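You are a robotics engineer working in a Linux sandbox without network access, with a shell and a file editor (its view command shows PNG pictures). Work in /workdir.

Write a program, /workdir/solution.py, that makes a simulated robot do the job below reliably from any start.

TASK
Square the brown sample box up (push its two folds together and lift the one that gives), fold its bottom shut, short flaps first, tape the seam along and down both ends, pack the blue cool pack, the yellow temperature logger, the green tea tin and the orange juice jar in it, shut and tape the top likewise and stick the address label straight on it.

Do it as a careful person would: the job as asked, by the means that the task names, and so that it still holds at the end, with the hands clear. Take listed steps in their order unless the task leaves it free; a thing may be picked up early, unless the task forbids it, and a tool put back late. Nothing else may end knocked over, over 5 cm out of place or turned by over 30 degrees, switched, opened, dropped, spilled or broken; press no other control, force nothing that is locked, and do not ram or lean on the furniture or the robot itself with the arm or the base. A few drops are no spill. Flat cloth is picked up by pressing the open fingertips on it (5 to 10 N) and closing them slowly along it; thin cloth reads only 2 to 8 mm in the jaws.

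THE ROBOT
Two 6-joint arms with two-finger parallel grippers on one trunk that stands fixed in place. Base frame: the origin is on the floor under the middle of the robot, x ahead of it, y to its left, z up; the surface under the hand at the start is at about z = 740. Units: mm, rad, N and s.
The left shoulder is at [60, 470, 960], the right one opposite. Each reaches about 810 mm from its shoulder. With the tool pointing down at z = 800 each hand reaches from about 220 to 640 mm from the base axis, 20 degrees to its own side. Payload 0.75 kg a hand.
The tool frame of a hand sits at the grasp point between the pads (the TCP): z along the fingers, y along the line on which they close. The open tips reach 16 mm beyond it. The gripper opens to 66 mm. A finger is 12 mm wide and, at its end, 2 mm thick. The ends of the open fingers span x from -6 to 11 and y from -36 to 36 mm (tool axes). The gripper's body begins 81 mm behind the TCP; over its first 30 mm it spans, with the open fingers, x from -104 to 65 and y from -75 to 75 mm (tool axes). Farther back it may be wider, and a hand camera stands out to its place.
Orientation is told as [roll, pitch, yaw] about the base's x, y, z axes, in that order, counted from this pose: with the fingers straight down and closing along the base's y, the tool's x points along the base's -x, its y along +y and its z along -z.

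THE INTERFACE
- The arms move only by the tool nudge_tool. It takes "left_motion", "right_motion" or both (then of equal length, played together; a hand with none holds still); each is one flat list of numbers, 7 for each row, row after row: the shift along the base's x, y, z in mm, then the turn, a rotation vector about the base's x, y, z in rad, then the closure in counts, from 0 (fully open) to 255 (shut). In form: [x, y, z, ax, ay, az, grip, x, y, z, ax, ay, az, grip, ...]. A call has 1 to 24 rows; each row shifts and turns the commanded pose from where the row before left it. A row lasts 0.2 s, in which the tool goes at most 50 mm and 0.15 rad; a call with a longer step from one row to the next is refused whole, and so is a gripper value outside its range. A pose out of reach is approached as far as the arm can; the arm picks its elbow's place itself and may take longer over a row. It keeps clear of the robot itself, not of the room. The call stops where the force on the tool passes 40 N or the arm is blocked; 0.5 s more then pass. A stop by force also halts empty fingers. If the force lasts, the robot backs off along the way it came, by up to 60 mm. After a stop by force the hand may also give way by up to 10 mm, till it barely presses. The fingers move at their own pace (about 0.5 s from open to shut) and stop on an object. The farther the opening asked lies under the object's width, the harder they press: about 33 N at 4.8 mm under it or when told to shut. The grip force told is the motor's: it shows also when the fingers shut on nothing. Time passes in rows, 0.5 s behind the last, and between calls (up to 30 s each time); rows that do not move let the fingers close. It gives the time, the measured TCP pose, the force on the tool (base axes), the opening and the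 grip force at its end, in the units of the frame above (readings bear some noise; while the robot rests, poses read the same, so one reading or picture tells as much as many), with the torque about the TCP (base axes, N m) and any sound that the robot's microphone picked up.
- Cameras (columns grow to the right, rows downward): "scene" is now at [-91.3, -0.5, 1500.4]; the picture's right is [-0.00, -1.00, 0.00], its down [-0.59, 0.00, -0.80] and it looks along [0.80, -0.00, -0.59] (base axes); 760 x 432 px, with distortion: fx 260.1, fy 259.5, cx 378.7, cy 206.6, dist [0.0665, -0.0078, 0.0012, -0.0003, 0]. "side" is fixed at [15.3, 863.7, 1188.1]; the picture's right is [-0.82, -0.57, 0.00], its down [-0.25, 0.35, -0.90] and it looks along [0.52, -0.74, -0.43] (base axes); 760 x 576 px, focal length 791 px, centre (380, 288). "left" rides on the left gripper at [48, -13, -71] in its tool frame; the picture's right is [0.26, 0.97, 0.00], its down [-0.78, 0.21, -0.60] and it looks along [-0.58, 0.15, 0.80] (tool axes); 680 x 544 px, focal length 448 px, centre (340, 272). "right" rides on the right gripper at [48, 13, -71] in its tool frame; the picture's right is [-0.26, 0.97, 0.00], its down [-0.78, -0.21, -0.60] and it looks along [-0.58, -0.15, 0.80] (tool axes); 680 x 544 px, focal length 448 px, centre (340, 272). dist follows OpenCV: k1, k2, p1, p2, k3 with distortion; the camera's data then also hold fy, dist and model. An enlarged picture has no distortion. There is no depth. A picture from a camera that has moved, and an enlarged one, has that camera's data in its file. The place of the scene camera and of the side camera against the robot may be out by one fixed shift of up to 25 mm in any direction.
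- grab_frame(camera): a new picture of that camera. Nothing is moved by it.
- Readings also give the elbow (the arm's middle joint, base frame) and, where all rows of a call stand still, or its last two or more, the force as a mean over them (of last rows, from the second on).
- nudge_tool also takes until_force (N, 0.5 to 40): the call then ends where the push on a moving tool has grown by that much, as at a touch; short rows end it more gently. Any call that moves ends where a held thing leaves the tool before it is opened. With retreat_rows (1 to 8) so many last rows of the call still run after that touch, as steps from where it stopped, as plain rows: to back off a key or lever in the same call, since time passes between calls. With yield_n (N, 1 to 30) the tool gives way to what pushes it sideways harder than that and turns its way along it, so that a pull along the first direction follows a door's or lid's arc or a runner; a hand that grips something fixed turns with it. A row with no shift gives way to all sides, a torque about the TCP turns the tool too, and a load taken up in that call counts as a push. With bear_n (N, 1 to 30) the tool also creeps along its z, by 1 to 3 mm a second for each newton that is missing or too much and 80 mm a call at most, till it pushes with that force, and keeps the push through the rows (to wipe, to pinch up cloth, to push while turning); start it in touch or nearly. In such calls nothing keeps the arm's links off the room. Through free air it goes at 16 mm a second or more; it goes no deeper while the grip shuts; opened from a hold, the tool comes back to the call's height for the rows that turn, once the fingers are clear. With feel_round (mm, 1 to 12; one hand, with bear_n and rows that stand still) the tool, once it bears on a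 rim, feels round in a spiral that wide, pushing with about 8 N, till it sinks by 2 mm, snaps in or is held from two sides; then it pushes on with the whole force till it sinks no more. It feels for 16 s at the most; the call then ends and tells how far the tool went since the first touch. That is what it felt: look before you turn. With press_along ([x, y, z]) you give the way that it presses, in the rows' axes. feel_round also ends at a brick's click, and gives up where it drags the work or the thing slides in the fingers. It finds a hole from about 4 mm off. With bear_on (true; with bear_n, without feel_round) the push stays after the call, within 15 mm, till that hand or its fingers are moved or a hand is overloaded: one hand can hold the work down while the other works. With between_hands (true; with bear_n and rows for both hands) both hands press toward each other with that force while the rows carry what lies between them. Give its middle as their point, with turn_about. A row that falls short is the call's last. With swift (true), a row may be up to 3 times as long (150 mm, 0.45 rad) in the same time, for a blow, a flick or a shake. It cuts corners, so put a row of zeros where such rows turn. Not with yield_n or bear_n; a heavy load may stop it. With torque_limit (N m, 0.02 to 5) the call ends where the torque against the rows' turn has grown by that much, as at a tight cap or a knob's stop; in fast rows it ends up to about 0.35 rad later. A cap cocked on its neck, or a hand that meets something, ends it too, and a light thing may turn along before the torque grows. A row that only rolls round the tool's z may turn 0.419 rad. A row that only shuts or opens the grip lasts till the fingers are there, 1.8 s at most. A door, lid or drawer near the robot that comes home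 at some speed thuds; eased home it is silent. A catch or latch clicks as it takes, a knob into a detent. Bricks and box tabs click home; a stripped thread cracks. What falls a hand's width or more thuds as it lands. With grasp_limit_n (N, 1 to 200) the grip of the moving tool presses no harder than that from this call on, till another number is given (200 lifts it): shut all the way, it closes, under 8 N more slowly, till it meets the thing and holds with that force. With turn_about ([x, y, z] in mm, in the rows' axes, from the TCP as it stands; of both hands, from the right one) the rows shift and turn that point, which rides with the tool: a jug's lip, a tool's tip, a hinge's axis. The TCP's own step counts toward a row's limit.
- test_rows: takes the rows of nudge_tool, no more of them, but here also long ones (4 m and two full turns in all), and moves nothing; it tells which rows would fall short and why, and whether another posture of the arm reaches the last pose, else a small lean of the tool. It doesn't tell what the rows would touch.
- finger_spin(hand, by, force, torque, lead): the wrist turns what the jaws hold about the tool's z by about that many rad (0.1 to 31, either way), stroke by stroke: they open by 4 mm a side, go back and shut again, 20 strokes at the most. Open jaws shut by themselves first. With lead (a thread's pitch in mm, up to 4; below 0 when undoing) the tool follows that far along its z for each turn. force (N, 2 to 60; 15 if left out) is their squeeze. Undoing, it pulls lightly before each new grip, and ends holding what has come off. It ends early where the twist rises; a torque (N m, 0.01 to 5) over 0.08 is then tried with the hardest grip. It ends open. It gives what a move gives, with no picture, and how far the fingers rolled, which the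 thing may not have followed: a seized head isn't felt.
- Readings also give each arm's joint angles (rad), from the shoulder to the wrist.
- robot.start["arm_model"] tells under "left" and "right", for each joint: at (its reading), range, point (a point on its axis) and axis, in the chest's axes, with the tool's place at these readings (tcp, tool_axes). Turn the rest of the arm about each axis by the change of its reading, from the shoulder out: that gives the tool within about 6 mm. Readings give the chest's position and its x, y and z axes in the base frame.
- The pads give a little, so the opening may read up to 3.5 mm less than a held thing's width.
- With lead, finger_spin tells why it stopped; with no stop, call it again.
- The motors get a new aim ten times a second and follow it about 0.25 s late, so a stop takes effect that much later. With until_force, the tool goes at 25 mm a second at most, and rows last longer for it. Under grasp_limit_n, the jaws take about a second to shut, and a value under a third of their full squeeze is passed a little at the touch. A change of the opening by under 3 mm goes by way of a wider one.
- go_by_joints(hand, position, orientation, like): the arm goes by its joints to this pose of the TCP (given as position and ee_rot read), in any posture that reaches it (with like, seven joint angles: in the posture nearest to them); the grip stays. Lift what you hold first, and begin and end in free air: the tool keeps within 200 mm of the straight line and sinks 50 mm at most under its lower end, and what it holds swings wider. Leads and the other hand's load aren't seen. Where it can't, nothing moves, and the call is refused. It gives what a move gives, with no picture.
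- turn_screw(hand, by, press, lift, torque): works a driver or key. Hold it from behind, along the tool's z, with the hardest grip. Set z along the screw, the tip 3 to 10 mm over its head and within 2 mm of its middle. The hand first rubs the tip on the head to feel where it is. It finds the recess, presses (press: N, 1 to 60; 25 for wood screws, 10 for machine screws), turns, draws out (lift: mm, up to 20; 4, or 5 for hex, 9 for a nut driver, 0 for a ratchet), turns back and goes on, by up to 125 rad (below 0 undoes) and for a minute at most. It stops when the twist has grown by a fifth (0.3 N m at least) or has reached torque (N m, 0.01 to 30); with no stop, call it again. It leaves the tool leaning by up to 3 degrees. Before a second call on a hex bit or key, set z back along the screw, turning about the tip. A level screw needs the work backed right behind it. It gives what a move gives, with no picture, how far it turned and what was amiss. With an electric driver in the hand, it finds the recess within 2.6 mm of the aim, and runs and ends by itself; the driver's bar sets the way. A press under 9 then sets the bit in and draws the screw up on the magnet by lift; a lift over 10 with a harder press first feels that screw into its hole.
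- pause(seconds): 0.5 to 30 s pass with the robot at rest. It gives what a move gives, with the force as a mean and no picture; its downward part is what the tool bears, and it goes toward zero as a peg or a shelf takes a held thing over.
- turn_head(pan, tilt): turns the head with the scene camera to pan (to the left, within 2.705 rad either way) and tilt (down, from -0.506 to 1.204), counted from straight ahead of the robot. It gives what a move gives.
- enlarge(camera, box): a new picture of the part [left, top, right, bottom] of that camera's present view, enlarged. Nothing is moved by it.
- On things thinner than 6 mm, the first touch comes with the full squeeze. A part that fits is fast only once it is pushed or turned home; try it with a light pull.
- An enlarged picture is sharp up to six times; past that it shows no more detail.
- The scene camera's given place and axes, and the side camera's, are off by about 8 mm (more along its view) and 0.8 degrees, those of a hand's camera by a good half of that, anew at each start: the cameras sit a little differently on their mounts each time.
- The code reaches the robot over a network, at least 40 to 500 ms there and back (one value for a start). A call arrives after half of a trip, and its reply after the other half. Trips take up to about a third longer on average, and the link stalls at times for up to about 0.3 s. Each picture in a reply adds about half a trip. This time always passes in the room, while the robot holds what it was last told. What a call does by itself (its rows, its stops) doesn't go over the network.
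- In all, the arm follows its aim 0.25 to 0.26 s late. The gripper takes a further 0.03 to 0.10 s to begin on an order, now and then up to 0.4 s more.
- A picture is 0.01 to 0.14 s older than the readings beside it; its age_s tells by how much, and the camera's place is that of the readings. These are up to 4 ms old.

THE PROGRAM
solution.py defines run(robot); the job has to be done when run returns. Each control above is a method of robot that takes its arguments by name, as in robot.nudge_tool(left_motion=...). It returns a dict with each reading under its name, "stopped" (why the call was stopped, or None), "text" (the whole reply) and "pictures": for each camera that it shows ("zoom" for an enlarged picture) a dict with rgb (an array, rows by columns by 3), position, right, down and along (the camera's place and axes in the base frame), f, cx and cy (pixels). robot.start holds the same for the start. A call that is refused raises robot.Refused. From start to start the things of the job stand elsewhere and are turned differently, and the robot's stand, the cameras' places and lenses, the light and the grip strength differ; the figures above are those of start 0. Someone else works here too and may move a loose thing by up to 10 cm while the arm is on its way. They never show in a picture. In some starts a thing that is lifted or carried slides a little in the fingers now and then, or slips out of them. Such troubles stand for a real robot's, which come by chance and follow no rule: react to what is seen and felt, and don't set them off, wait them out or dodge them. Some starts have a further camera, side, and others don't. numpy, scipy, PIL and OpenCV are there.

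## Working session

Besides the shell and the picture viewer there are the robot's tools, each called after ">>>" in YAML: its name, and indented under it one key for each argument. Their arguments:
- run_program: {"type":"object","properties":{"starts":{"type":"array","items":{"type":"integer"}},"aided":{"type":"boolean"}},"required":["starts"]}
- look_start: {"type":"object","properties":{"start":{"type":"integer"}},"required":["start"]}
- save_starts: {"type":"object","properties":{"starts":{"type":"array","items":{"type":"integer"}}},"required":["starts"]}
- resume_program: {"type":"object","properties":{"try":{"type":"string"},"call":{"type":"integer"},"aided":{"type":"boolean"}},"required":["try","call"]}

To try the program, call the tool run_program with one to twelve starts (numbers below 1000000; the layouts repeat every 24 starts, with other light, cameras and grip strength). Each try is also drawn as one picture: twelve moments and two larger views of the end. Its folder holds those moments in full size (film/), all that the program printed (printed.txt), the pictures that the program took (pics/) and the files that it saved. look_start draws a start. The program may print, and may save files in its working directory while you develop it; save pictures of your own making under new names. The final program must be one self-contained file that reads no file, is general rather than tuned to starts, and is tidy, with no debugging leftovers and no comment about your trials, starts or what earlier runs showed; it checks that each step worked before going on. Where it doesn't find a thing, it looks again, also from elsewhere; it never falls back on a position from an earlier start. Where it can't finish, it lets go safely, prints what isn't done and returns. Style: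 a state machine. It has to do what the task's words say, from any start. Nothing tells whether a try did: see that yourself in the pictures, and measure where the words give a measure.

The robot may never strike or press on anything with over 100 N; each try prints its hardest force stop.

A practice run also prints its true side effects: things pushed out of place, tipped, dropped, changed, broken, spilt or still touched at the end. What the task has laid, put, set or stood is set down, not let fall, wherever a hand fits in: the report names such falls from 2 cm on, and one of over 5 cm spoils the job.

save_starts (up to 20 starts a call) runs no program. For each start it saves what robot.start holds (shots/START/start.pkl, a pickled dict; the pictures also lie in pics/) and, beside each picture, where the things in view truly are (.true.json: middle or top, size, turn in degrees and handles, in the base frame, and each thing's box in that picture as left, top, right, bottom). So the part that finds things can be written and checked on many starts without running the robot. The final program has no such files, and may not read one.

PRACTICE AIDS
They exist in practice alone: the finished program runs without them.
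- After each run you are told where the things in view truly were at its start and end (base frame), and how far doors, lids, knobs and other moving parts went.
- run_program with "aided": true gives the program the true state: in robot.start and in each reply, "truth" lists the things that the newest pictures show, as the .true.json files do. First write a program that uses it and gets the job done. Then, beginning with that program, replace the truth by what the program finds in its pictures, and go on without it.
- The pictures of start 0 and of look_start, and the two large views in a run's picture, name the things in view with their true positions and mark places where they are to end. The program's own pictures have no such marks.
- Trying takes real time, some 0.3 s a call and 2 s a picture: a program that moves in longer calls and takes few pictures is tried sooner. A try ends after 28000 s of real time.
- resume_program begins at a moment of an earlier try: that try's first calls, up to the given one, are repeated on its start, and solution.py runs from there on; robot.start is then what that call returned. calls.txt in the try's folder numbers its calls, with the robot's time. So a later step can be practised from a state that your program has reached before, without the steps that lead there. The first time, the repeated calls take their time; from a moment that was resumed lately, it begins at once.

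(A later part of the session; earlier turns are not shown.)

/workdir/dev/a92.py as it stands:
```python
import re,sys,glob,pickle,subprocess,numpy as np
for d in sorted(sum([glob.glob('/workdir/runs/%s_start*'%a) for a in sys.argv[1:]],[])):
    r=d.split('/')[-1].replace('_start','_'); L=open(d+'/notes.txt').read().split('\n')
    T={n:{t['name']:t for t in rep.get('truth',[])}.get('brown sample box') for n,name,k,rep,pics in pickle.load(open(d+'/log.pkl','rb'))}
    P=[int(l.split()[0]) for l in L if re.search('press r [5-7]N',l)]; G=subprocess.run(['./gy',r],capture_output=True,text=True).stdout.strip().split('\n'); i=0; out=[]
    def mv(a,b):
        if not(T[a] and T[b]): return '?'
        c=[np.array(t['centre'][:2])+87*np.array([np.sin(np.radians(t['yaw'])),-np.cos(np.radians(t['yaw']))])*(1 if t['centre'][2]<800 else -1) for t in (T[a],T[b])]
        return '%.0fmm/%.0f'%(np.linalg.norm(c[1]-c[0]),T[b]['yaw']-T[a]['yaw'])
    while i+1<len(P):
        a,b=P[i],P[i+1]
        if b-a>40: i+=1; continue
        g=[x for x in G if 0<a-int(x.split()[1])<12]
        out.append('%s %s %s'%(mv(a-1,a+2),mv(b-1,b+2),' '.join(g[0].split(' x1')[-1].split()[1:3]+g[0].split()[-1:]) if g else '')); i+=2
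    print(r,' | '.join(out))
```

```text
truly, at the end (base frame, mm): brown sample box middle [455.0, 67.0, 792.0], turned -43.0 degrees; blue cool pack middle [391.0, -2.0, 759.0], turned -44.0 degrees; brown sample box inside top [395.0, 4.0, 748.0], turned -43.0 degrees; yellow temperature logger middle [387.0, -1.0, 781.0], turned 136.0 degrees; green tea tin middle [436.0, 45.0, 763.0], turned 139.0 degrees; orange juice jar middle [353.0, -43.0, 774.0], turned 136.0 degrees; address label middle [366.0, -30.0, 845.0], turned -133.0 degrees; label feeder middle [538.0, -389.0, 777.0], turned -90.0 degrees
truly, parts that move: brown sample box back bottom flap turns from 90 (shut) to 0 (open) degrees: 0 at the start, 0 to 90.4 on the way, 90 at the end; brown sample box back wall turns from 90 (shut) to 0 (open) degrees: 178 at the start, 45 to 178 on the way, 90.2 at the end; brown sample box front bottom flap turns from 90 (shut) to 0 (open) degrees: 0 at the start, 0 to 90.4 on the way, 90 at the end; brown sample box left bottom flap turns from 90 (shut) to 0 (open) degrees: 0 at the start, 0 to 158.8 on the way, 89.7 at the end; brown sample box left wall turns from 90 (shut) to 0 (open) degrees: 2 at the start, 2 to 135 on the way, 89.8 at the end; brown sample box back top flap turns from 90 (shut) to 0 (open) degrees: 0 at the start, -71.4 to 90.4 on the way, 90.3 at the end; brown sample box right bottom flap turns from 90 (shut) to 0 (open) degrees: -0 at the start, -0 to 158.9 on the way, 89.7 at the end; brown sample box right wall turns from 90 (shut) to 0 (open) degrees: 2 at the start, 2 to 91.2 on the way, 89.8 at the end
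308 Trouble in pack: stopped in row 8 (left hand): the held thing left the tool
318 Trouble in check_packed: the temperature logger is not in the box
484 Trouble in check_gun: the tape gun slipped out of my fingers
536 Trouble in check_tape: the seam is not taped
hang q 0.83 b 45 askew -1.0
label q 1.0 [0.4 0.2 0.3]
The parcel is done.
ended in done top call 681 TQ r fetch_gun t far 11.1; r tape t far 10.9;
real 988 cpu 48

start 2412: the program ran to its end; ended at 1101 s after 520 calls; force stops 0; side effects: none; picture: runs/086_start2412/film.png
truly, at the start (base frame, mm): brown sample box middle [407.0, 57.0, 742.0], turned -85.0 degrees; blue cool pack middle [559.0, 400.0, 752.0], turned 108.0 degrees; brown sample box inside top [363.0, 53.0, 828.0], turned -85.0 degrees; yellow temperature logger middle [384.0, 381.0, 750.0], turned 86.0 degrees; green tea tin middle [322.0, 268.0, 760.0], turned 70.0 degrees; orange juice jar middle [424.0, 273.0, 770.0], turned -56.0 degrees; address label middle [489.0, -531.0, 815.0], turned -97.0 degrees; brown sample box back bottom flap middle [328.0, -120.0, 752.0], turned to 0.0 degrees (shut 90.0, open 0.0); brown sample box back wall middle [422.0, -112.0, 752.0], turned to 178.0 degrees (shut 90.0, open 0.0); brown sample box right bottom flap middle [335.0, -155.0, 745.0], turned to -0.0 degrees (shut 90.0, open 0.0); brown sample box front bottom flap middle [313.0, 49.0, 742.0], turned to 0.0 degrees (shut 90.0, open 0.0); brown sample box left bottom flap middle [314.0, 84.0, 749.0], turned to 0.0 degrees (shut 90.0, open 0.0); brown sample box back top flap middle [515.0, -104.0, 752.0], turned to 0.0 degrees (shut 90.0, open 0.0); brown sample box left wall middle [404.0, 92.0, 749.0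], turned to 2.0 degrees (shut 90.0, open 0.0); red tape gun middle [409.0, -310.0, 769.0], turned 25.0 degrees; brown sample box front top flap middle [500.0, 65.0, 742.0], turned to 0.0 degrees (shut 90.0, open 0.0)
truly, at the end (base frame, mm): brown sample box middle [406.0, 50.0, 792.0], turned -33.0 degrees; blue cool pack middle [358.0, -29.0, 759.0], turned 147.0 degrees; brown sample box inside top [358.0, -23.0, 748.0], turned -33.0 degrees; yellow temperature logger middle [355.0, -30.0, 781.0], turned 147.0 degrees; green tea tin middle [391.0, 25.0, 763.0], turned -97.0 degrees; orange juice jar middle [325.0, -76.0, 774.0], turned -33.0 degrees; address label middle [331.0, -58.0, 845.0], turned -122.0 degrees; label feeder middle [515.0, -534.0, 777.0], turned -97.0 degrees; red tape gun middle [412.0, -308.0, 769.0], turned 25.0 degrees
truly, parts that move: brown sample box back bottom flap turns from 90 (shut) to 0 (open) degrees: 0 at the start, 0 to 90.3 on the way, 90 at the end; brown sample box back wall turns from 90 (shut) to 0 (open) degrees: 178 at the start, 45 to 178 on the way, 90.6 at the end; brown sample box right bottom flap turns from 90 (shut) to 0 (open) degrees: -0 at the start, -0 to 158.4 on the way, 89.7 at the end; brown sample box front bottom flap turns from 90 (shut) to 0 (open) degrees: 0 at the start, 0 to 90.3 on the way, 90 at the end; brown sample box left bottom flap turns from 90 (shut) to 0 (open) degrees: 0 at the start, 0 to 158.8 on the way, 89.7 at the end; brown sample box back top flap turns from 90 (shut) to 0 (open) degrees: 0 at the start, -73.7 to 90.3 on the way, 90.3 at the end; brown sample box left wall turns from 90 (shut) to 0 (open) degrees: 2 at the start, 2 to 135 on the way, 89.4 at the end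; brown sample box front top flap turns from 90 (shut) to 0 (open) degrees: 0 at the start, -71.1 to 90.3 on the way, 90.2 at the end
hang q 0.88 b 60 askew 0.5
label q 1.0 [-4.   0.4  1.1]
The parcel is done.
ended in done top call 520
real 864 cpu 44

start 2413: the program ran to its end; ended at 1022 s after 532 calls; force stops 0; side effects: none; picture: runs/086_start2413/film.png
truly, at the start (base frame, mm): brown sample box middle [404.0, 100.0, 742.0], turned -83.0 degrees; blue cool pack middle [604.0, 321.0, 752.0], turned 36.0 degrees; brown sample box inside top [360.0, 94.0, 828.0], turned -83.0 degrees; yellow temperature logger middle [480.0, 380.0, 750.0], turned 111.0 degrees; green tea tin middle [400.0, 324.0, 760.0], turned 171.0 degrees; orange juice jar middle [445.0, 502.0, 770.0], turned 46.0 degrees; address label middle [490.0, -491.0, 815.0], turned -58.0 degrees; brown sample box back bottom flap middle [331.0, -80.0, 752.0], turned to 0.0 degrees (shut 90.0, open 0.0); brown sample box back wall middle [424.0, -69.0, 752.0], turned to 178.0 degrees (shut 90.0, open 0.0); brown sample box right bottom flap middle [339.0, -115.0, 745.0], turned to -0.0 degrees (shut 90.0, open 0.0); brown sample box right wall middle [429.0, -104.0, 745.0], turned to 2.0 degrees (shut 90.0, open 0.0); brown sample box front bottom flap middle [311.0, 88.0, 742.0], turned to 0.0 degrees (shut 90.0, open 0.0); brown sample box left bottom flap middle [311.0, 124.0, 749.0], turned to 0.0 degrees (shut 90.0, open 0.0); brown sample box back top flap middle [518.0, -58.0, 752.0], turned to 0.0 degrees (shut 90.0, open 0.0); brown sample box left wall middle [400.0, 134.0, 749.0], turned to 2.0 degrees (shut 90.0, open 0.0); brown sample box right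 top flap middle [518.0, -93.0, 745.0], turned to -0.0 degrees (shut 90.0, open 0.0)
truly, at the end (base frame, mm): brown sample box middle [413.0, 54.0, 792.0], turned -43.0 degrees; blue cool pack middle [350.0, -13.0, 759.0], turned -43.0 degrees; brown sample box inside top [354.0, -9.0, 748.0], turned -43.0 degrees; yellow temperature logger middle [349.0, -14.0, 781.0], turned 136.0 degrees; green tea tin middle [393.0, 34.0, 763.0], turned -38.0 degrees; orange juice jar middle [311.0, -55.0, 774.0], turned 137.0 degrees; address label middle [320.0, -42.0, 845.0], turned -132.0 degrees; label feeder middle [512.0, -478.0, 777.0], turned -58.0 degrees
truly, parts that move: brown sample box back bottom flap turns from 90 (shut) to 0 (open) degrees: 0 at the start, 0 to 90.3 on the way, 90 at the end; brown sample box back wall turns from 90 (shut) to 0 (open) degrees: 178 at the start, 45 to 178 on the way, 89.9 at the end; brown sample box right bottom flap turns from 90 (shut) to 0 (open) degrees: -0 at the start, -0 to 158.5 on the way, 89.7 at the end; brown sample box right wall turns from 90 (shut) to 0 (open) degrees: 2 at the start, 2 to 135 on the way, 90.1 at the end; brown sample box front bottom flap turns from 90 (shut) to 0 (open) degrees: 0 at the start, 0 to 90.3 on the way, 90 at the end; brown sample box left bottom flap turns from 90 (shut) to 0 (open) degrees: 0 at the start, 0 to 158.9 on the way, 89.7 at the end; brown sample box back top flap turns from 90 (shut) to 0 (open) degrees: 0 at the start, -71.9 to 90.3 on the way, 90.3 at the end; brown sample box left wall turns from 90 (shut) to 0 (open) degrees: 2 at the start, 2 to 135 on the way, 90.1 at the end
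hang q 0.83 b 60 askew 0.8
label q 1.0 [-2.7 -2.4  1. ]
The parcel is done.
ended in done top call 532
real 851 cpu 39

start 2414: the program ran to its end; ended at 1165 s after 548 calls; force stops 0; side effects: none; picture: runs/086_start2414/film.png
truly, at the start (base frame, mm): brown sample box middle [350.0, 217.0, 742.0], turned -58.0 degrees; blue cool pack middle [540.0, 480.0, 752.0], turned 76.0 degrees; brown sample box inside top [312.0, 194.0, 828.0], turned -58.0 degrees; yellow temperature logger middle [440.0, 443.0, 750.0], turned 107.0 degrees; green tea tin middle [314.0, 599.0, 760.0], turned -9.0 degrees; orange juice jar middle [339.0, 448.0, 770.0], turned 114.0 degrees; address label middle [345.0, -342.0, 815.0], turned -118.0 degrees; brown sample box back bottom flap middle [359.0, 23.0, 752.0], turned to 0.0 degrees (shut 90.0, open 0.0); brown sample box back wall middle [439.0, 72.0, 752.0], turned to 178.0 degrees (shut 90.0, open 0.0); brown sample box front bottom flap middle [270.0, 168.0, 742.0], turned to 0.0 degrees (shut 90.0, open 0.0); brown sample box left bottom flap middle [255.0, 200.0, 749.0], turned to 0.0 degrees (shut 90.0, open 0.0); brown sample box left wall middle [332.0, 247.0, 749.0], turned to 2.0 degrees (shut 90.0, open 0.0); red tape gun middle [476.0, -155.0, 769.0], turned 8.0 degrees; brown sample box back top flap middle [519.0, 122.0, 752.0], turned to 0.0 degrees (shut 90.0, open 0.0); brown sample box right top flap middle [534.0, 90.0, 745.0], turned to -0.0 degrees (shut 90.0, open 0.0); brown sample box left top flap middle [408.0, 294.0, 749.0], turned to 0.0 degrees (shut 90.0, open 0.0)
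truly, at the end (base frame, mm): brown sample box middle [403.0, 114.0, 792.0], turned -44.0 degrees; blue cool pack middle [343.0, 46.0, 759.0], turned -42.0 degrees; brown sample box inside top [344.0, 51.0, 748.0], turned -44.0 degrees; yellow temperature logger middle [341.0, 47.0, 781.0], turned 135.0 degrees; green tea tin middle [383.0, 94.0, 763.0], turned 117.0 degrees; orange juice jar middle [302.0, 5.0, 774.0], turned -133.0 degrees; address label middle [315.0, 16.0, 845.0], turned -132.0 degrees; label feeder middle [368.0, -354.0, 777.0], turned -118.0 degrees
truly, parts that move: brown sample box back bottom flap turns from 90 (shut) to 0 (open) degrees: 0 at the start, 0 to 90.3 on the way, 90 at the end; brown sample box back wall turns from 90 (shut) to 0 (open) degrees: 178 at the start, 45 to 178 on the way, 90.4 at the end; brown sample box front bottom flap turns from 90 (shut) to 0 (open) degrees: 0 at the start, 0 to 90.3 on the way, 90 at the end; brown sample box left bottom flap turns from 90 (shut) to 0 (open) degrees: 0 at the start, 0 to 158.8 on the way, 89.7 at the end; brown sample box left wall turns from 90 (shut) to 0 (open) degrees: 2 at the start, 2 to 135 on the way, 89.6 at the end; brown sample box back top flap turns from 90 (shut) to 0 (open) degrees: 0 at the start, -70.3 to 90.3 on the way, 90.3 at the end; brown sample box right top flap turns from 90 (shut) to 0 (open) degrees: -0 at the start, -0 to 158.5 on the way, 90 at the end; brown sample box left top flap turns from 90 (shut) to 0 (open) degrees: 0 at the start, 0 to 159.1 on the way, 90 at the end
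hang q 0.86 b 90 askew -2.5
label q 1.0 [ 2.1 -0.9  1.2]
The parcel is done.
ended in done top call 548 TQ r square_up l far 10.2; r tape b far 10.8; r tape b near 10.7; r tape t far 11.1; r tape t near 10.7;
real 918 cpu 44

start 2416: the program ran to its end; ended at 1008 s after 548 calls; force stops 0; side effects: none; picture: runs/086_start2416/film.png
truly, at the start (base frame, mm): brown sample box middle [395.0, 181.0, 742.0], turned -91.0 degrees; blue cool pack middle [480.0, 355.0, 752.0], turned 9.0 degrees; brown sample box inside top [351.0, 181.0, 828.0], turned -91.0 degrees; yellow temperature logger middle [657.0, 423.0, 750.0], turned 55.0 degrees; green tea tin middle [463.0, 456.0, 760.0], turned -178.0 degrees; orange juice jar middle [363.0, 521.0, 770.0], turned -33.0 degrees; address label middle [554.0, -466.0, 815.0], turned -73.0 degrees; brown sample box back bottom flap middle [300.0, 12.0, 752.0], turned to 0.0 degrees (shut 90.0, open 0.0); brown sample box right bottom flap middle [303.0, -23.0, 745.0], turned to -0.0 degrees (shut 90.0, open 0.0); brown sample box back wall middle [394.0, 11.0, 752.0], turned to 178.0 degrees (shut 90.0, open 0.0); brown sample box front bottom flap middle [301.0, 182.0, 742.0], turned to 0.0 degrees (shut 90.0, open 0.0); brown sample box left bottom flap middle [306.0, 217.0, 749.0], turned to 0.0 degrees (shut 90.0, open 0.0); brown sample box back top flap middle [487.0, 10.0, 752.0], turned to 0.0 degrees (shut 90.0, open 0.0); brown sample box left wall middle [396.0, 216.0, 749.0], turned to 2.0 degrees (shut 90.0, open 0.0); brown sample box front top flap middle [489.0, 180.0, 742.0], turned to 0.0 degrees (shut 90.0, open 0.0); brown sample box left top flap middle [485.0, 215.0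, 749.0], turned to 0.0 degrees (shut 90.0, open 0.0)
truly, at the end (base frame, mm): brown sample box middle [418.0, 52.0, 792.0], turned -44.0 degrees; blue cool pack middle [355.0, -15.0, 759.0], turned -44.0 degrees; brown sample box inside top [358.0, -10.0, 748.0], turned -44.0 degrees; yellow temperature logger middle [353.0, -18.0, 781.0], turned -48.0 degrees; green tea tin middle [401.0, 29.0, 763.0], turned -33.0 degrees; orange juice jar middle [313.0, -55.0, 774.0], turned -45.0 degrees; address label middle [323.0, -42.0, 845.0], turned -134.0 degrees; label feeder middle [579.0, -458.0, 777.0], turned -73.0 degrees
truly, parts that move: brown sample box back bottom flap turns from 90 (shut) to 0 (open) degrees: 0 at the start, 0 to 90.3 on the way, 90 at the end; brown sample box right bottom flap turns from 90 (shut) to 0 (open) degrees: -0 at the start, -0 to 158.5 on the way, 89.7 at the end; brown sample box back wall turns from 90 (shut) to 0 (open) degrees: 178 at the start, 45 to 178 on the way, 90.1 at the end; brown sample box front bottom flap turns from 90 (shut) to 0 (open) degrees: 0 at the start, 0 to 90.3 on the way, 90 at the end; brown sample box left bottom flap turns from 90 (shut) to 0 (open) degrees: 0 at the start, 0 to 158.6 on the way, 89.7 at the end; brown sample box back top flap turns from 90 (shut) to 0 (open) degrees: 0 at the start, -71.5 to 90.4 on the way, 90.3 at the end; brown sample box left wall turns from 90 (shut) to 0 (open) degrees: 2 at the start, 2 to 135 on the way, 89.9 at the end; brown sample box front top flap turns from 90 (shut) to 0 (open) degrees: 0 at the start, -67.8 to 90.3 on the way, 90.2 at the end
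hang q 0.87 b 60 askew -0.2
label q 1.0 [-3.4 -2.3  0.9]
The parcel is done.
ended in done top call 548
real 818 cpu 37

start 2418: the program ran to its end; ended at 1101 s after 576 calls; force stops 0; side effects: none; picture: runs/086_start2418/film.png
truly, at the start (base frame, mm): brown sample box middle [362.0, 69.0, 742.0], turned -59.0 degrees; blue cool pack middle [463.0, 279.0, 752.0], turned 38.0 degrees; brown sample box inside top [323.0, 45.0, 828.0], turned -59.0 degrees; yellow temperature logger middle [319.0, 331.0, 750.0], turned 52.0 degrees; green tea tin middle [432.0, 402.0, 760.0], turned -108.0 degrees; orange juice jar middle [596.0, 369.0, 770.0], turned 11.0 degrees; address label middle [366.0, -494.0, 815.0], turned -111.0 degrees; brown sample box back bottom flap middle [369.0, -125.0, 752.0], turned to 0.0 degrees (shut 90.0, open 0.0); brown sample box back wall middle [450.0, -77.0, 752.0], turned to 178.0 degrees (shut 90.0, open 0.0); brown sample box front bottom flap middle [281.0, 20.0, 742.0], turned to 0.0 degrees (shut 90.0, open 0.0); brown sample box left bottom flap middle [267.0, 52.0, 749.0], turned to 0.0 degrees (shut 90.0, open 0.0); brown sample box left wall middle [343.0, 99.0, 749.0], turned to 2.0 degrees (shut 90.0, open 0.0); brown sample box back top flap middle [530.0, -28.0, 752.0], turned to 0.0 degrees (shut 90.0, open 0.0); brown sample box front top flap middle [442.0, 117.0, 742.0], turned to 0.0 degrees (shut 90.0, open 0.0); brown sample box left top flap middle [420.0, 145.0, 749.0], turned to 0.0 degrees (shut 90.0, open 0.0); red tape gun middle [469.0, -336.0, 769.0], turned -1.0 degrees
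truly, at the end (base frame, mm): brown sample box middle [398.0, 40.0, 792.0], turned -34.0 degrees; blue cool pack middle [349.0, -41.0, 759.0], turned -34.0 degrees; brown sample box inside top [350.0, -32.0, 748.0], turned -34.0 degrees; yellow temperature logger middle [345.0, -39.0, 781.0], turned 145.0 degrees; green tea tin middle [382.0, 16.0, 763.0], turned 49.0 degrees; orange juice jar middle [316.0, -86.0, 774.0], turned -124.0 degrees; address label middle [327.0, -69.0, 845.0], turned -123.0 degrees; label feeder middle [390.0, -504.0, 777.0], turned -111.0 degrees; red tape gun middle [472.0, -336.0, 769.0], turned 0.0 degrees
truly, parts that move: brown sample box back bottom flap turns from 90 (shut) to 0 (open) degrees: 0 at the start, 0 to 90.3 on the way, 90 at the end; brown sample box back wall turns from 90 (shut) to 0 (open) degrees: 178 at the start, 45 to 178 on the way, 89.9 at the end; brown sample box front bottom flap turns from 90 (shut) to 0 (open) degrees: 0 at the start, 0 to 90.3 on the way, 90 at the end; brown sample box left bottom flap turns from 90 (shut) to 0 (open) degrees: 0 at the start, 0 to 158.9 on the way, 89.7 at the end; brown sample box left wall turns from 90 (shut) to 0 (open) degrees: 2 at the start, 2 to 135 on the way, 90.1 at the end; brown sample box back top flap turns from 90 (shut) to 0 (open) degrees: 0 at the start, -71.4 to 90.3 on the way, 90.3 at the end; brown sample box front top flap turns from 90 (shut) to 0 (open) degrees: 0 at the start, -68.4 to 90.3 on the way, 90.2 at the end; brown sample box left top flap turns from 90 (shut) to 0 (open) degrees: 0 at the start, 0 to 158.8 on the way, 90 at the end
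300 Trouble in pack: stopped in row 8 (left hand): the held thing left the tool
310 Trouble in check_packed: the temperature logger is not in the box
hang q 0.87 b 75 askew -0.1
label q 1.0 [0.7 0.8 0.8]
The parcel is done.
ended in done top call 576
real 916 cpu 41

start 2419: the program ran to its end; ended at 1095 s after 564 calls; force stops 0; side effects: none; picture: runs/086_start2419/film.png
truly, at the start (base frame, mm): brown sample box middle [486.0, 201.0, 742.0], turned -93.0 degrees; blue cool pack middle [469.0, 426.0, 752.0], turned 11.0 degrees; brown sample box inside top [441.0, 204.0, 828.0], turned -93.0 degrees; yellow temperature logger middle [431.0, 553.0, 750.0], turned -42.0 degrees; green tea tin middle [322.0, 418.0, 760.0], turned -174.0 degrees; orange juice jar middle [327.0, 545.0, 770.0], turned 144.0 degrees; address label middle [373.0, -418.0, 815.0], turned -63.0 degrees; brown sample box back bottom flap middle [383.0, 36.0, 752.0], turned to 0.0 degrees (shut 90.0, open 0.0); brown sample box right bottom flap middle [385.0, 1.0, 745.0], turned to -0.0 degrees (shut 90.0, open 0.0); brown sample box back wall middle [477.0, 32.0, 752.0], turned to 178.0 degrees (shut 90.0, open 0.0); brown sample box front bottom flap middle [392.0, 206.0, 742.0], turned to 0.0 degrees (shut 90.0, open 0.0); red tape gun middle [411.0, -199.0, 769.0], turned -8.0 degrees; brown sample box left bottom flap middle [398.0, 241.0, 749.0], turned to 0.0 degrees (shut 90.0, open 0.0); brown sample box back top flap middle [571.0, 27.0, 752.0], turned to 0.0 degrees (shut 90.0, open 0.0); brown sample box left wall middle [488.0, 236.0, 749.0], turned to 2.0 degrees (shut 90.0, open 0.0); brown sample box front top flap middle [580.0, 197.0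, 742.0], turned to 0.0 degrees (shut 90.0, open 0.0)
truly, at the end (base frame, mm): brown sample box middle [409.0, 120.0, 792.0], turned -43.0 degrees; blue cool pack middle [348.0, 49.0, 759.0], turned -44.0 degrees; brown sample box inside top [350.0, 56.0, 748.0], turned -43.0 degrees; yellow temperature logger middle [348.0, 48.0, 781.0], turned -45.0 degrees; green tea tin middle [392.0, 97.0, 763.0], turned -23.0 degrees; orange juice jar middle [306.0, 11.0, 774.0], turned -133.0 degrees; address label middle [322.0, 22.0, 845.0], turned -132.0 degrees; label feeder middle [396.0, -406.0, 777.0], turned -63.0 degrees; red tape gun middle [406.0, -201.0, 769.0], turned -6.0 degrees; brown sample box left top flap middle [292.0, 109.0, 839.0], turned to 90.0 degrees (shut 90.0, open 0.0)
truly, parts that move: brown sample box back bottom flap turns from 90 (shut) to 0 (open) degrees: 0 at the start, 0 to 90.4 on the way, 90 at the end; brown sample box right bottom flap turns from 90 (shut) to 0 (open) degrees: -0 at the start, -0 to 158.7 on the way, 89.7 at the end; brown sample box back wall turns from 90 (shut) to 0 (open) degrees: 178 at the start, 45 to 178 on the way, 90.1 at the end; brown sample box front bottom flap turns from 90 (shut) to 0 (open) degrees: 0 at the start, 0 to 90.4 on the way, 90 at the end; brown sample box left bottom flap turns from 90 (shut) to 0 (open) degrees: 0 at the start, 0 to 159.1 on the way, 89.7 at the end; brown sample box back top flap turns from 90 (shut) to 0 (open) degrees: 0 at the start, -71.4 to 90.3 on the way, 90.3 at the end; brown sample box left wall turns from 90 (shut) to 0 (open) degrees: 2 at the start, 2 to 135 on the way, 89.9 at the end; brown sample box front top flap turns from 90 (shut) to 0 (open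) degrees: 0 at the start, -70.9 to 90.3 on the way, 90.2 at the end
hang q 0.85 b 45 askew -3.5
label q 1.0 [1.3 0.8 0.8]
The parcel is done.
ended in done top call 564 TQ r square_up l far 10.8; r tape b far 10.7; r tape b near 10.9; r tape t far 10.9; r tape t near 10.9;
real 899 cpu 42

start 2420: the program ran to its end; ended at 1055 s after 547 calls; force stops 0; side effects: none; picture: runs/086_start2420/film.png
truly, at the start (base frame, mm): brown sample box middle [415.0, 20.0, 742.0], turned -90.0 degrees; blue cool pack middle [495.0, 310.0, 752.0], turned -104.0 degrees; brown sample box inside top [370.0, 20.0, 828.0], turned -90.0 degrees; yellow temperature logger middle [399.0, 330.0, 750.0], turned -90.0 degrees; green tea tin middle [407.0, 213.0, 760.0], turned 166.0 degrees; orange juice jar middle [250.0, 317.0, 770.0], turned -123.0 degrees; address label middle [410.0, -540.0, 815.0], turned -90.0 degrees; brown sample box back bottom flap middle [321.0, -150.0, 752.0], turned to 0.0 degrees (shut 90.0, open 0.0); brown sample box left wall middle [415.0, 55.0, 749.0], turned to 2.0 degrees (shut 90.0, open 0.0); brown sample box left top flap middle [505.0, 55.0, 749.0], turned to 0.0 degrees (shut 90.0, open 0.0); brown sample box front bottom flap middle [321.0, 20.0, 742.0], turned to 0.0 degrees (shut 90.0, open 0.0); brown sample box left bottom flap middle [325.0, 55.0, 749.0], turned to 0.0 degrees (shut 90.0, open 0.0); brown sample box back wall middle [415.0, -150.0, 752.0], turned to 178.0 degrees (shut 90.0, open 0.0); brown sample box front top flap middle [509.0, 20.0, 742.0], turned to 0.0 degrees (shut 90.0, open 0.0); brown sample box back top flap middle [509.0, -150.0, 752.0], turned to 0.0 degrees (shut 90.0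, open 0.0); red tape gun middle [424.0, -383.0, 769.0], turned 5.0 degrees
truly, at the end (base frame, mm): brown sample box middle [403.0, 47.0, 792.0], turned -35.0 degrees; blue cool pack middle [351.0, -32.0, 759.0], turned -35.0 degrees; brown sample box inside top [354.0, -24.0, 748.0], turned -35.0 degrees; yellow temperature logger middle [345.0, -32.0, 781.0], turned -35.0 degrees; green tea tin middle [389.0, 22.0, 763.0], turned -38.0 degrees; orange juice jar middle [318.0, -77.0, 774.0], turned -125.0 degrees; address label middle [328.0, -61.0, 845.0], turned -125.0 degrees; label feeder middle [436.0, -540.0, 777.0], turned -90.0 degrees; red tape gun middle [426.0, -385.0, 769.0], turned 6.0 degrees
truly, parts that move: brown sample box back bottom flap turns from 90 (shut) to 0 (open) degrees: 0 at the start, 0 to 90.3 on the way, 90 at the end; brown sample box left wall turns from 90 (shut) to 0 (open) degrees: 2 at the start, 2 to 135 on the way, 90 at the end; brown sample box left top flap turns from 90 (shut) to 0 (open) degrees: 0 at the start, 0 to 158.7 on the way, 90 at the end; brown sample box front bottom flap turns from 90 (shut) to 0 (open) degrees: 0 at the start, 0 to 90.3 on the way, 90 at the end; brown sample box left bottom flap turns from 90 (shut) to 0 (open) degrees: 0 at the start, 0 to 158.6 on the way, 89.7 at the end; brown sample box back wall turns from 90 (shut) to 0 (open) degrees: 178 at the start, 45 to 178 on the way, 90 at the end; brown sample box front top flap turns from 90 (shut) to 0 (open) degrees: 0 at the start, -67.6 to 90.3 on the way, 90.2 at the end; brown sample box back top flap turns from 90 (shut) to 0 (open) degrees: 0 at the start, -71.1 to 90.3 on the way, 90.3 at the end
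hang q 0.89 b 60 askew -0.2
label q 1.0 [-0.3  0.9 -0. ]
The parcel is done.
ended in done top call 547
real 875 cpu 38

start 2421: the program ran to its end; ended at 1027 s after 517 calls; force stops 0; side effects: none; picture: runs/086_start2421/film.png
truly, at the start (base frame, mm): brown sample box middle [470.0, 47.0, 742.0], turned -114.0 degrees; blue cool pack middle [642.0, 286.0, 752.0], turned -85.0 degrees; brown sample box inside top [430.0, 65.0, 828.0], turned -114.0 degrees; yellow temperature logger middle [323.0, 392.0, 750.0], turned 102.0 degrees; green tea tin middle [502.0, 277.0, 760.0], turned -164.0 degrees; orange juice jar middle [401.0, 258.0, 770.0], turned -20.0 degrees; address label middle [519.0, -567.0, 815.0], turned -83.0 degrees; brown sample box back bottom flap middle [316.0, -71.0, 752.0], turned to 0.0 degrees (shut 90.0, open 0.0); brown sample box back wall middle [402.0, -109.0, 752.0], turned to 178.0 degrees (shut 90.0, open 0.0); brown sample box back top flap middle [488.0, -146.0, 752.0], turned to 0.0 degrees (shut 90.0, open 0.0); brown sample box front bottom flap middle [384.0, 85.0, 742.0], turned to 0.0 degrees (shut 90.0, open 0.0); brown sample box left bottom flap middle [402.0, 115.0, 749.0], turned to 0.0 degrees (shut 90.0, open 0.0); brown sample box left wall middle [485.0, 79.0, 749.0], turned to 2.0 degrees (shut 90.0, open 0.0); brown sample box front top flap middle [556.0, 9.0, 742.0], turned to 0.0 degrees (shut 90.0, open 0.0); brown sample box left top flap middle [567.0, 43.0, 749.0], turned to 0.0 degrees (shut 90.0, open 0.0); red tape gun middle [550.0, -379.0, 769.0], turned -10.0 degrees
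truly, at the end (base frame, mm): brown sample box middle [403.0, 44.0, 792.0], turned -35.0 degrees; blue cool pack middle [350.0, -33.0, 759.0], turned -35.0 degrees; brown sample box inside top [354.0, -27.0, 748.0], turned -35.0 degrees; yellow temperature logger middle [351.0, -34.0, 781.0], turned 144.0 degrees; green tea tin middle [388.0, 20.0, 763.0], turned -10.0 degrees; orange juice jar middle [317.0, -79.0, 774.0], turned -35.0 degrees; address label middle [327.0, -62.0, 845.0], turned -124.0 degrees; label feeder middle [545.0, -564.0, 777.0], turned -83.0 degrees; red tape gun middle [552.0, -378.0, 769.0], turned -9.0 degrees
truly, parts that move: brown sample box back bottom flap turns from 90 (shut) to 0 (open) degrees: 0 at the start, 0 to 90.3 on the way, 90 at the end; brown sample box back wall turns from 90 (shut) to 0 (open) degrees: 178 at the start, 45 to 178 on the way, 90.2 at the end; brown sample box back top flap turns from 90 (shut) to 0 (open) degrees: 0 at the start, -70.5 to 90.3 on the way, 90.3 at the end; brown sample box front bottom flap turns from 90 (shut) to 0 (open) degrees: 0 at the start, 0 to 90.3 on the way, 90 at the end; brown sample box left bottom flap turns from 90 (shut) to 0 (open) degrees: 0 at the start, 0 to 159.1 on the way, 89.7 at the end; brown sample box left wall turns from 90 (shut) to 0 (open) degrees: 2 at the start, 2 to 135 on the way, 89.8 at the end; brown sample box front top flap turns from 90 (shut) to 0 (open) degrees: 0 at the start, -71.5 to 90.3 on the way, 90.2 at the end; brown sample box left top flap turns from 90 (shut) to 0 (open) degrees: 0 at the start, 0 to 159.3 on the way, 90 at the end
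hang q 0.90 b 60 askew 0.3
label q 1.0 [-2.8  1.6  0.6]
The parcel is done.
ended in done top call 517
real 833 cpu 37
```

```bash
cd /workdir && wc -l src/*.py && cat b && grep -v "parcel is done" /tmp/syn1.txt | head -20; wc -l /tmp/syn1.txt; diff -r src src_086 && echo same
```

```text
   134 src/10_geometry.py
   399 src/20_arm.py
   164 src/30_vision.py
   144 src/40_calibrate.py
   386 src/50_things.py
   140 src/55_paths.py
   971 src/60_job.py
  2338 total
#!/bin/bash
# b [experiment.py] : build solution.py (final form without argument) and dev/lib.py
cd /workdir
python3 - "$@" <<'P'
import sys,glob
src='\n\n\n'.join(open(f).read().strip('\n') for f in sorted(glob.glob('src/*.py')))+'\n'
open('dev/lib.py','w').write(src+open('dev/off.py').read())
if len(sys.argv)>1: src+=open('dev/tail.py').read()+''.join(open(f).read() for f in sys.argv[1:])
compile(src,'solution.py','exec'); open('solution.py','w').write(src)
P
144 /tmp/syn1.txt
same
```

```bash
cd /workdir && python3 dev/a92.py 086 | head -80
```

```text
086_2403 0mm/0 4mm/1 w-19:y-10/-8 w-47:y-5/-8* ### | 0mm/0 0mm/0 w-22:y6/-8* w-64:y11/-8** ###
086_2406 0mm/0 1mm/0 w-21:y-4/-8 w-52:y2/-8* ### | 0mm/0 0mm/0 w-20:y4/-8 w-60:y11/-8** ###
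086_2408 0mm/0 0mm/0 w-29:y3/-7* w-54:y10/-7* ### | 0mm/0 0mm/0 w-37:y-1/-10 w-68:y4/-10 ..# | 0mm/0 1mm/0 w-38:y-6/-12 w-71:y-3/-13 ..# | 0mm/0 1mm/0 w-34:y1/-7 w-68:y8/-7* ###
086_2411 0mm/0 5mm/3 w-10:y1/-8* w-41:y2/-9* ### | 0mm/0 1mm/0 w-19:y5/-7* w-60:y11/-8** ###
086_2412 0mm/0 0mm/0 w-27:y3/-9 w-54:y12/-8* ### | 0mm/0 0mm/0 w-18:y2/-9* w-57:y7/-9** ###
086_2413 ? ? w-25:y-9/-11 w-50:y-3/-11* ### | 0mm/0 1mm/0 w-20:y0/-8* w-61:y5/-9** ###
086_2414 0mm/0 0mm/0 w-25:y-9/-10 w-51:y-2/-10* ### | 0mm/0 1mm/0 w-25:y3/-7* w-48:y8/-6* ###
086_2416 1mm/0 0mm/0 w-21:y0/-7* w-53:y8/-7* ### | 0mm/0 1mm/0 w-21:y3/-8* w-57:y11/-8** ###
086_2418 1mm/0 1mm/0 w-23:y5/-7 w-53:y9/-7* ### | 0mm/0 1mm/0 w-16:y5/-6 w-55:y12/-7** ###
086_2419 0mm/0 2mm/0 w-25:y10/-5* w-49:y15/-5* ### | 0mm/0 1mm/0 w-18:y5/-9* w-40:y10/-8* ###
086_2420 0mm/0 0mm/0 w-16:y1/-6* w-42:y9/-7* ### | 0mm/0 0mm/0 w-14:y0/-9* w-58:y8/-9** ###
086_2421 1mm/0 0mm/1 w-26:y3/-8 w-49:y9/-8* ### | 0mm/0 0mm/0 w-29:y5/-8* w-63:y9/-9** ###
```

```bash
cd /workdir && ./b && wc solution.py && tail -30 solution.py && grep -n "open(\|truth\|import " solution.py
```

```text
  2350  14327 117881 solution.py
    def attempt(self, action, *arguments):
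        """Gives what the action gives, or None if it runs into trouble."""
        try:
            return action(*arguments)
        except (Trouble, ValueError, LookupError, cv2.error) as trouble:
            print("Trouble in %s: %s" % (action.__name__, trouble))
            if isinstance(trouble, Slip) and self.held:
                self.mislay(self.held.thing)
                self.unload()
            return None

    def tries(self, state=None):
        """How often a state, by default the present one, has been entered for the present step of the job."""
        return self.visits[state or self.state, len(self.to_do)]

    def advance(self):
        """Runs the present state and goes on to the next."""
        self.visits[self.state, len(self.to_do)] += 1
        if self.tries() > MOST_TRIES[self.state]:
            self.state = "finish"
        following = self.attempt(getattr(self, self.state))
        if following is None:
            self.let_go()
        self.state = following or FALLBACK.get(self.state, self.state)


def run(robot):
    job = Job(robot)
    while job.state != "done":
        job.advance()
5:import itertools
6:from collections import Counter, defaultdict
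7:from contextlib import suppress
9:import cv2
10:import numpy as np
11:from scipy import ndimage
12:from scipy.optimize import least_squares
13:from scipy.spatial.distance import cdist
14:from scipy.spatial.transform import Rotation
```

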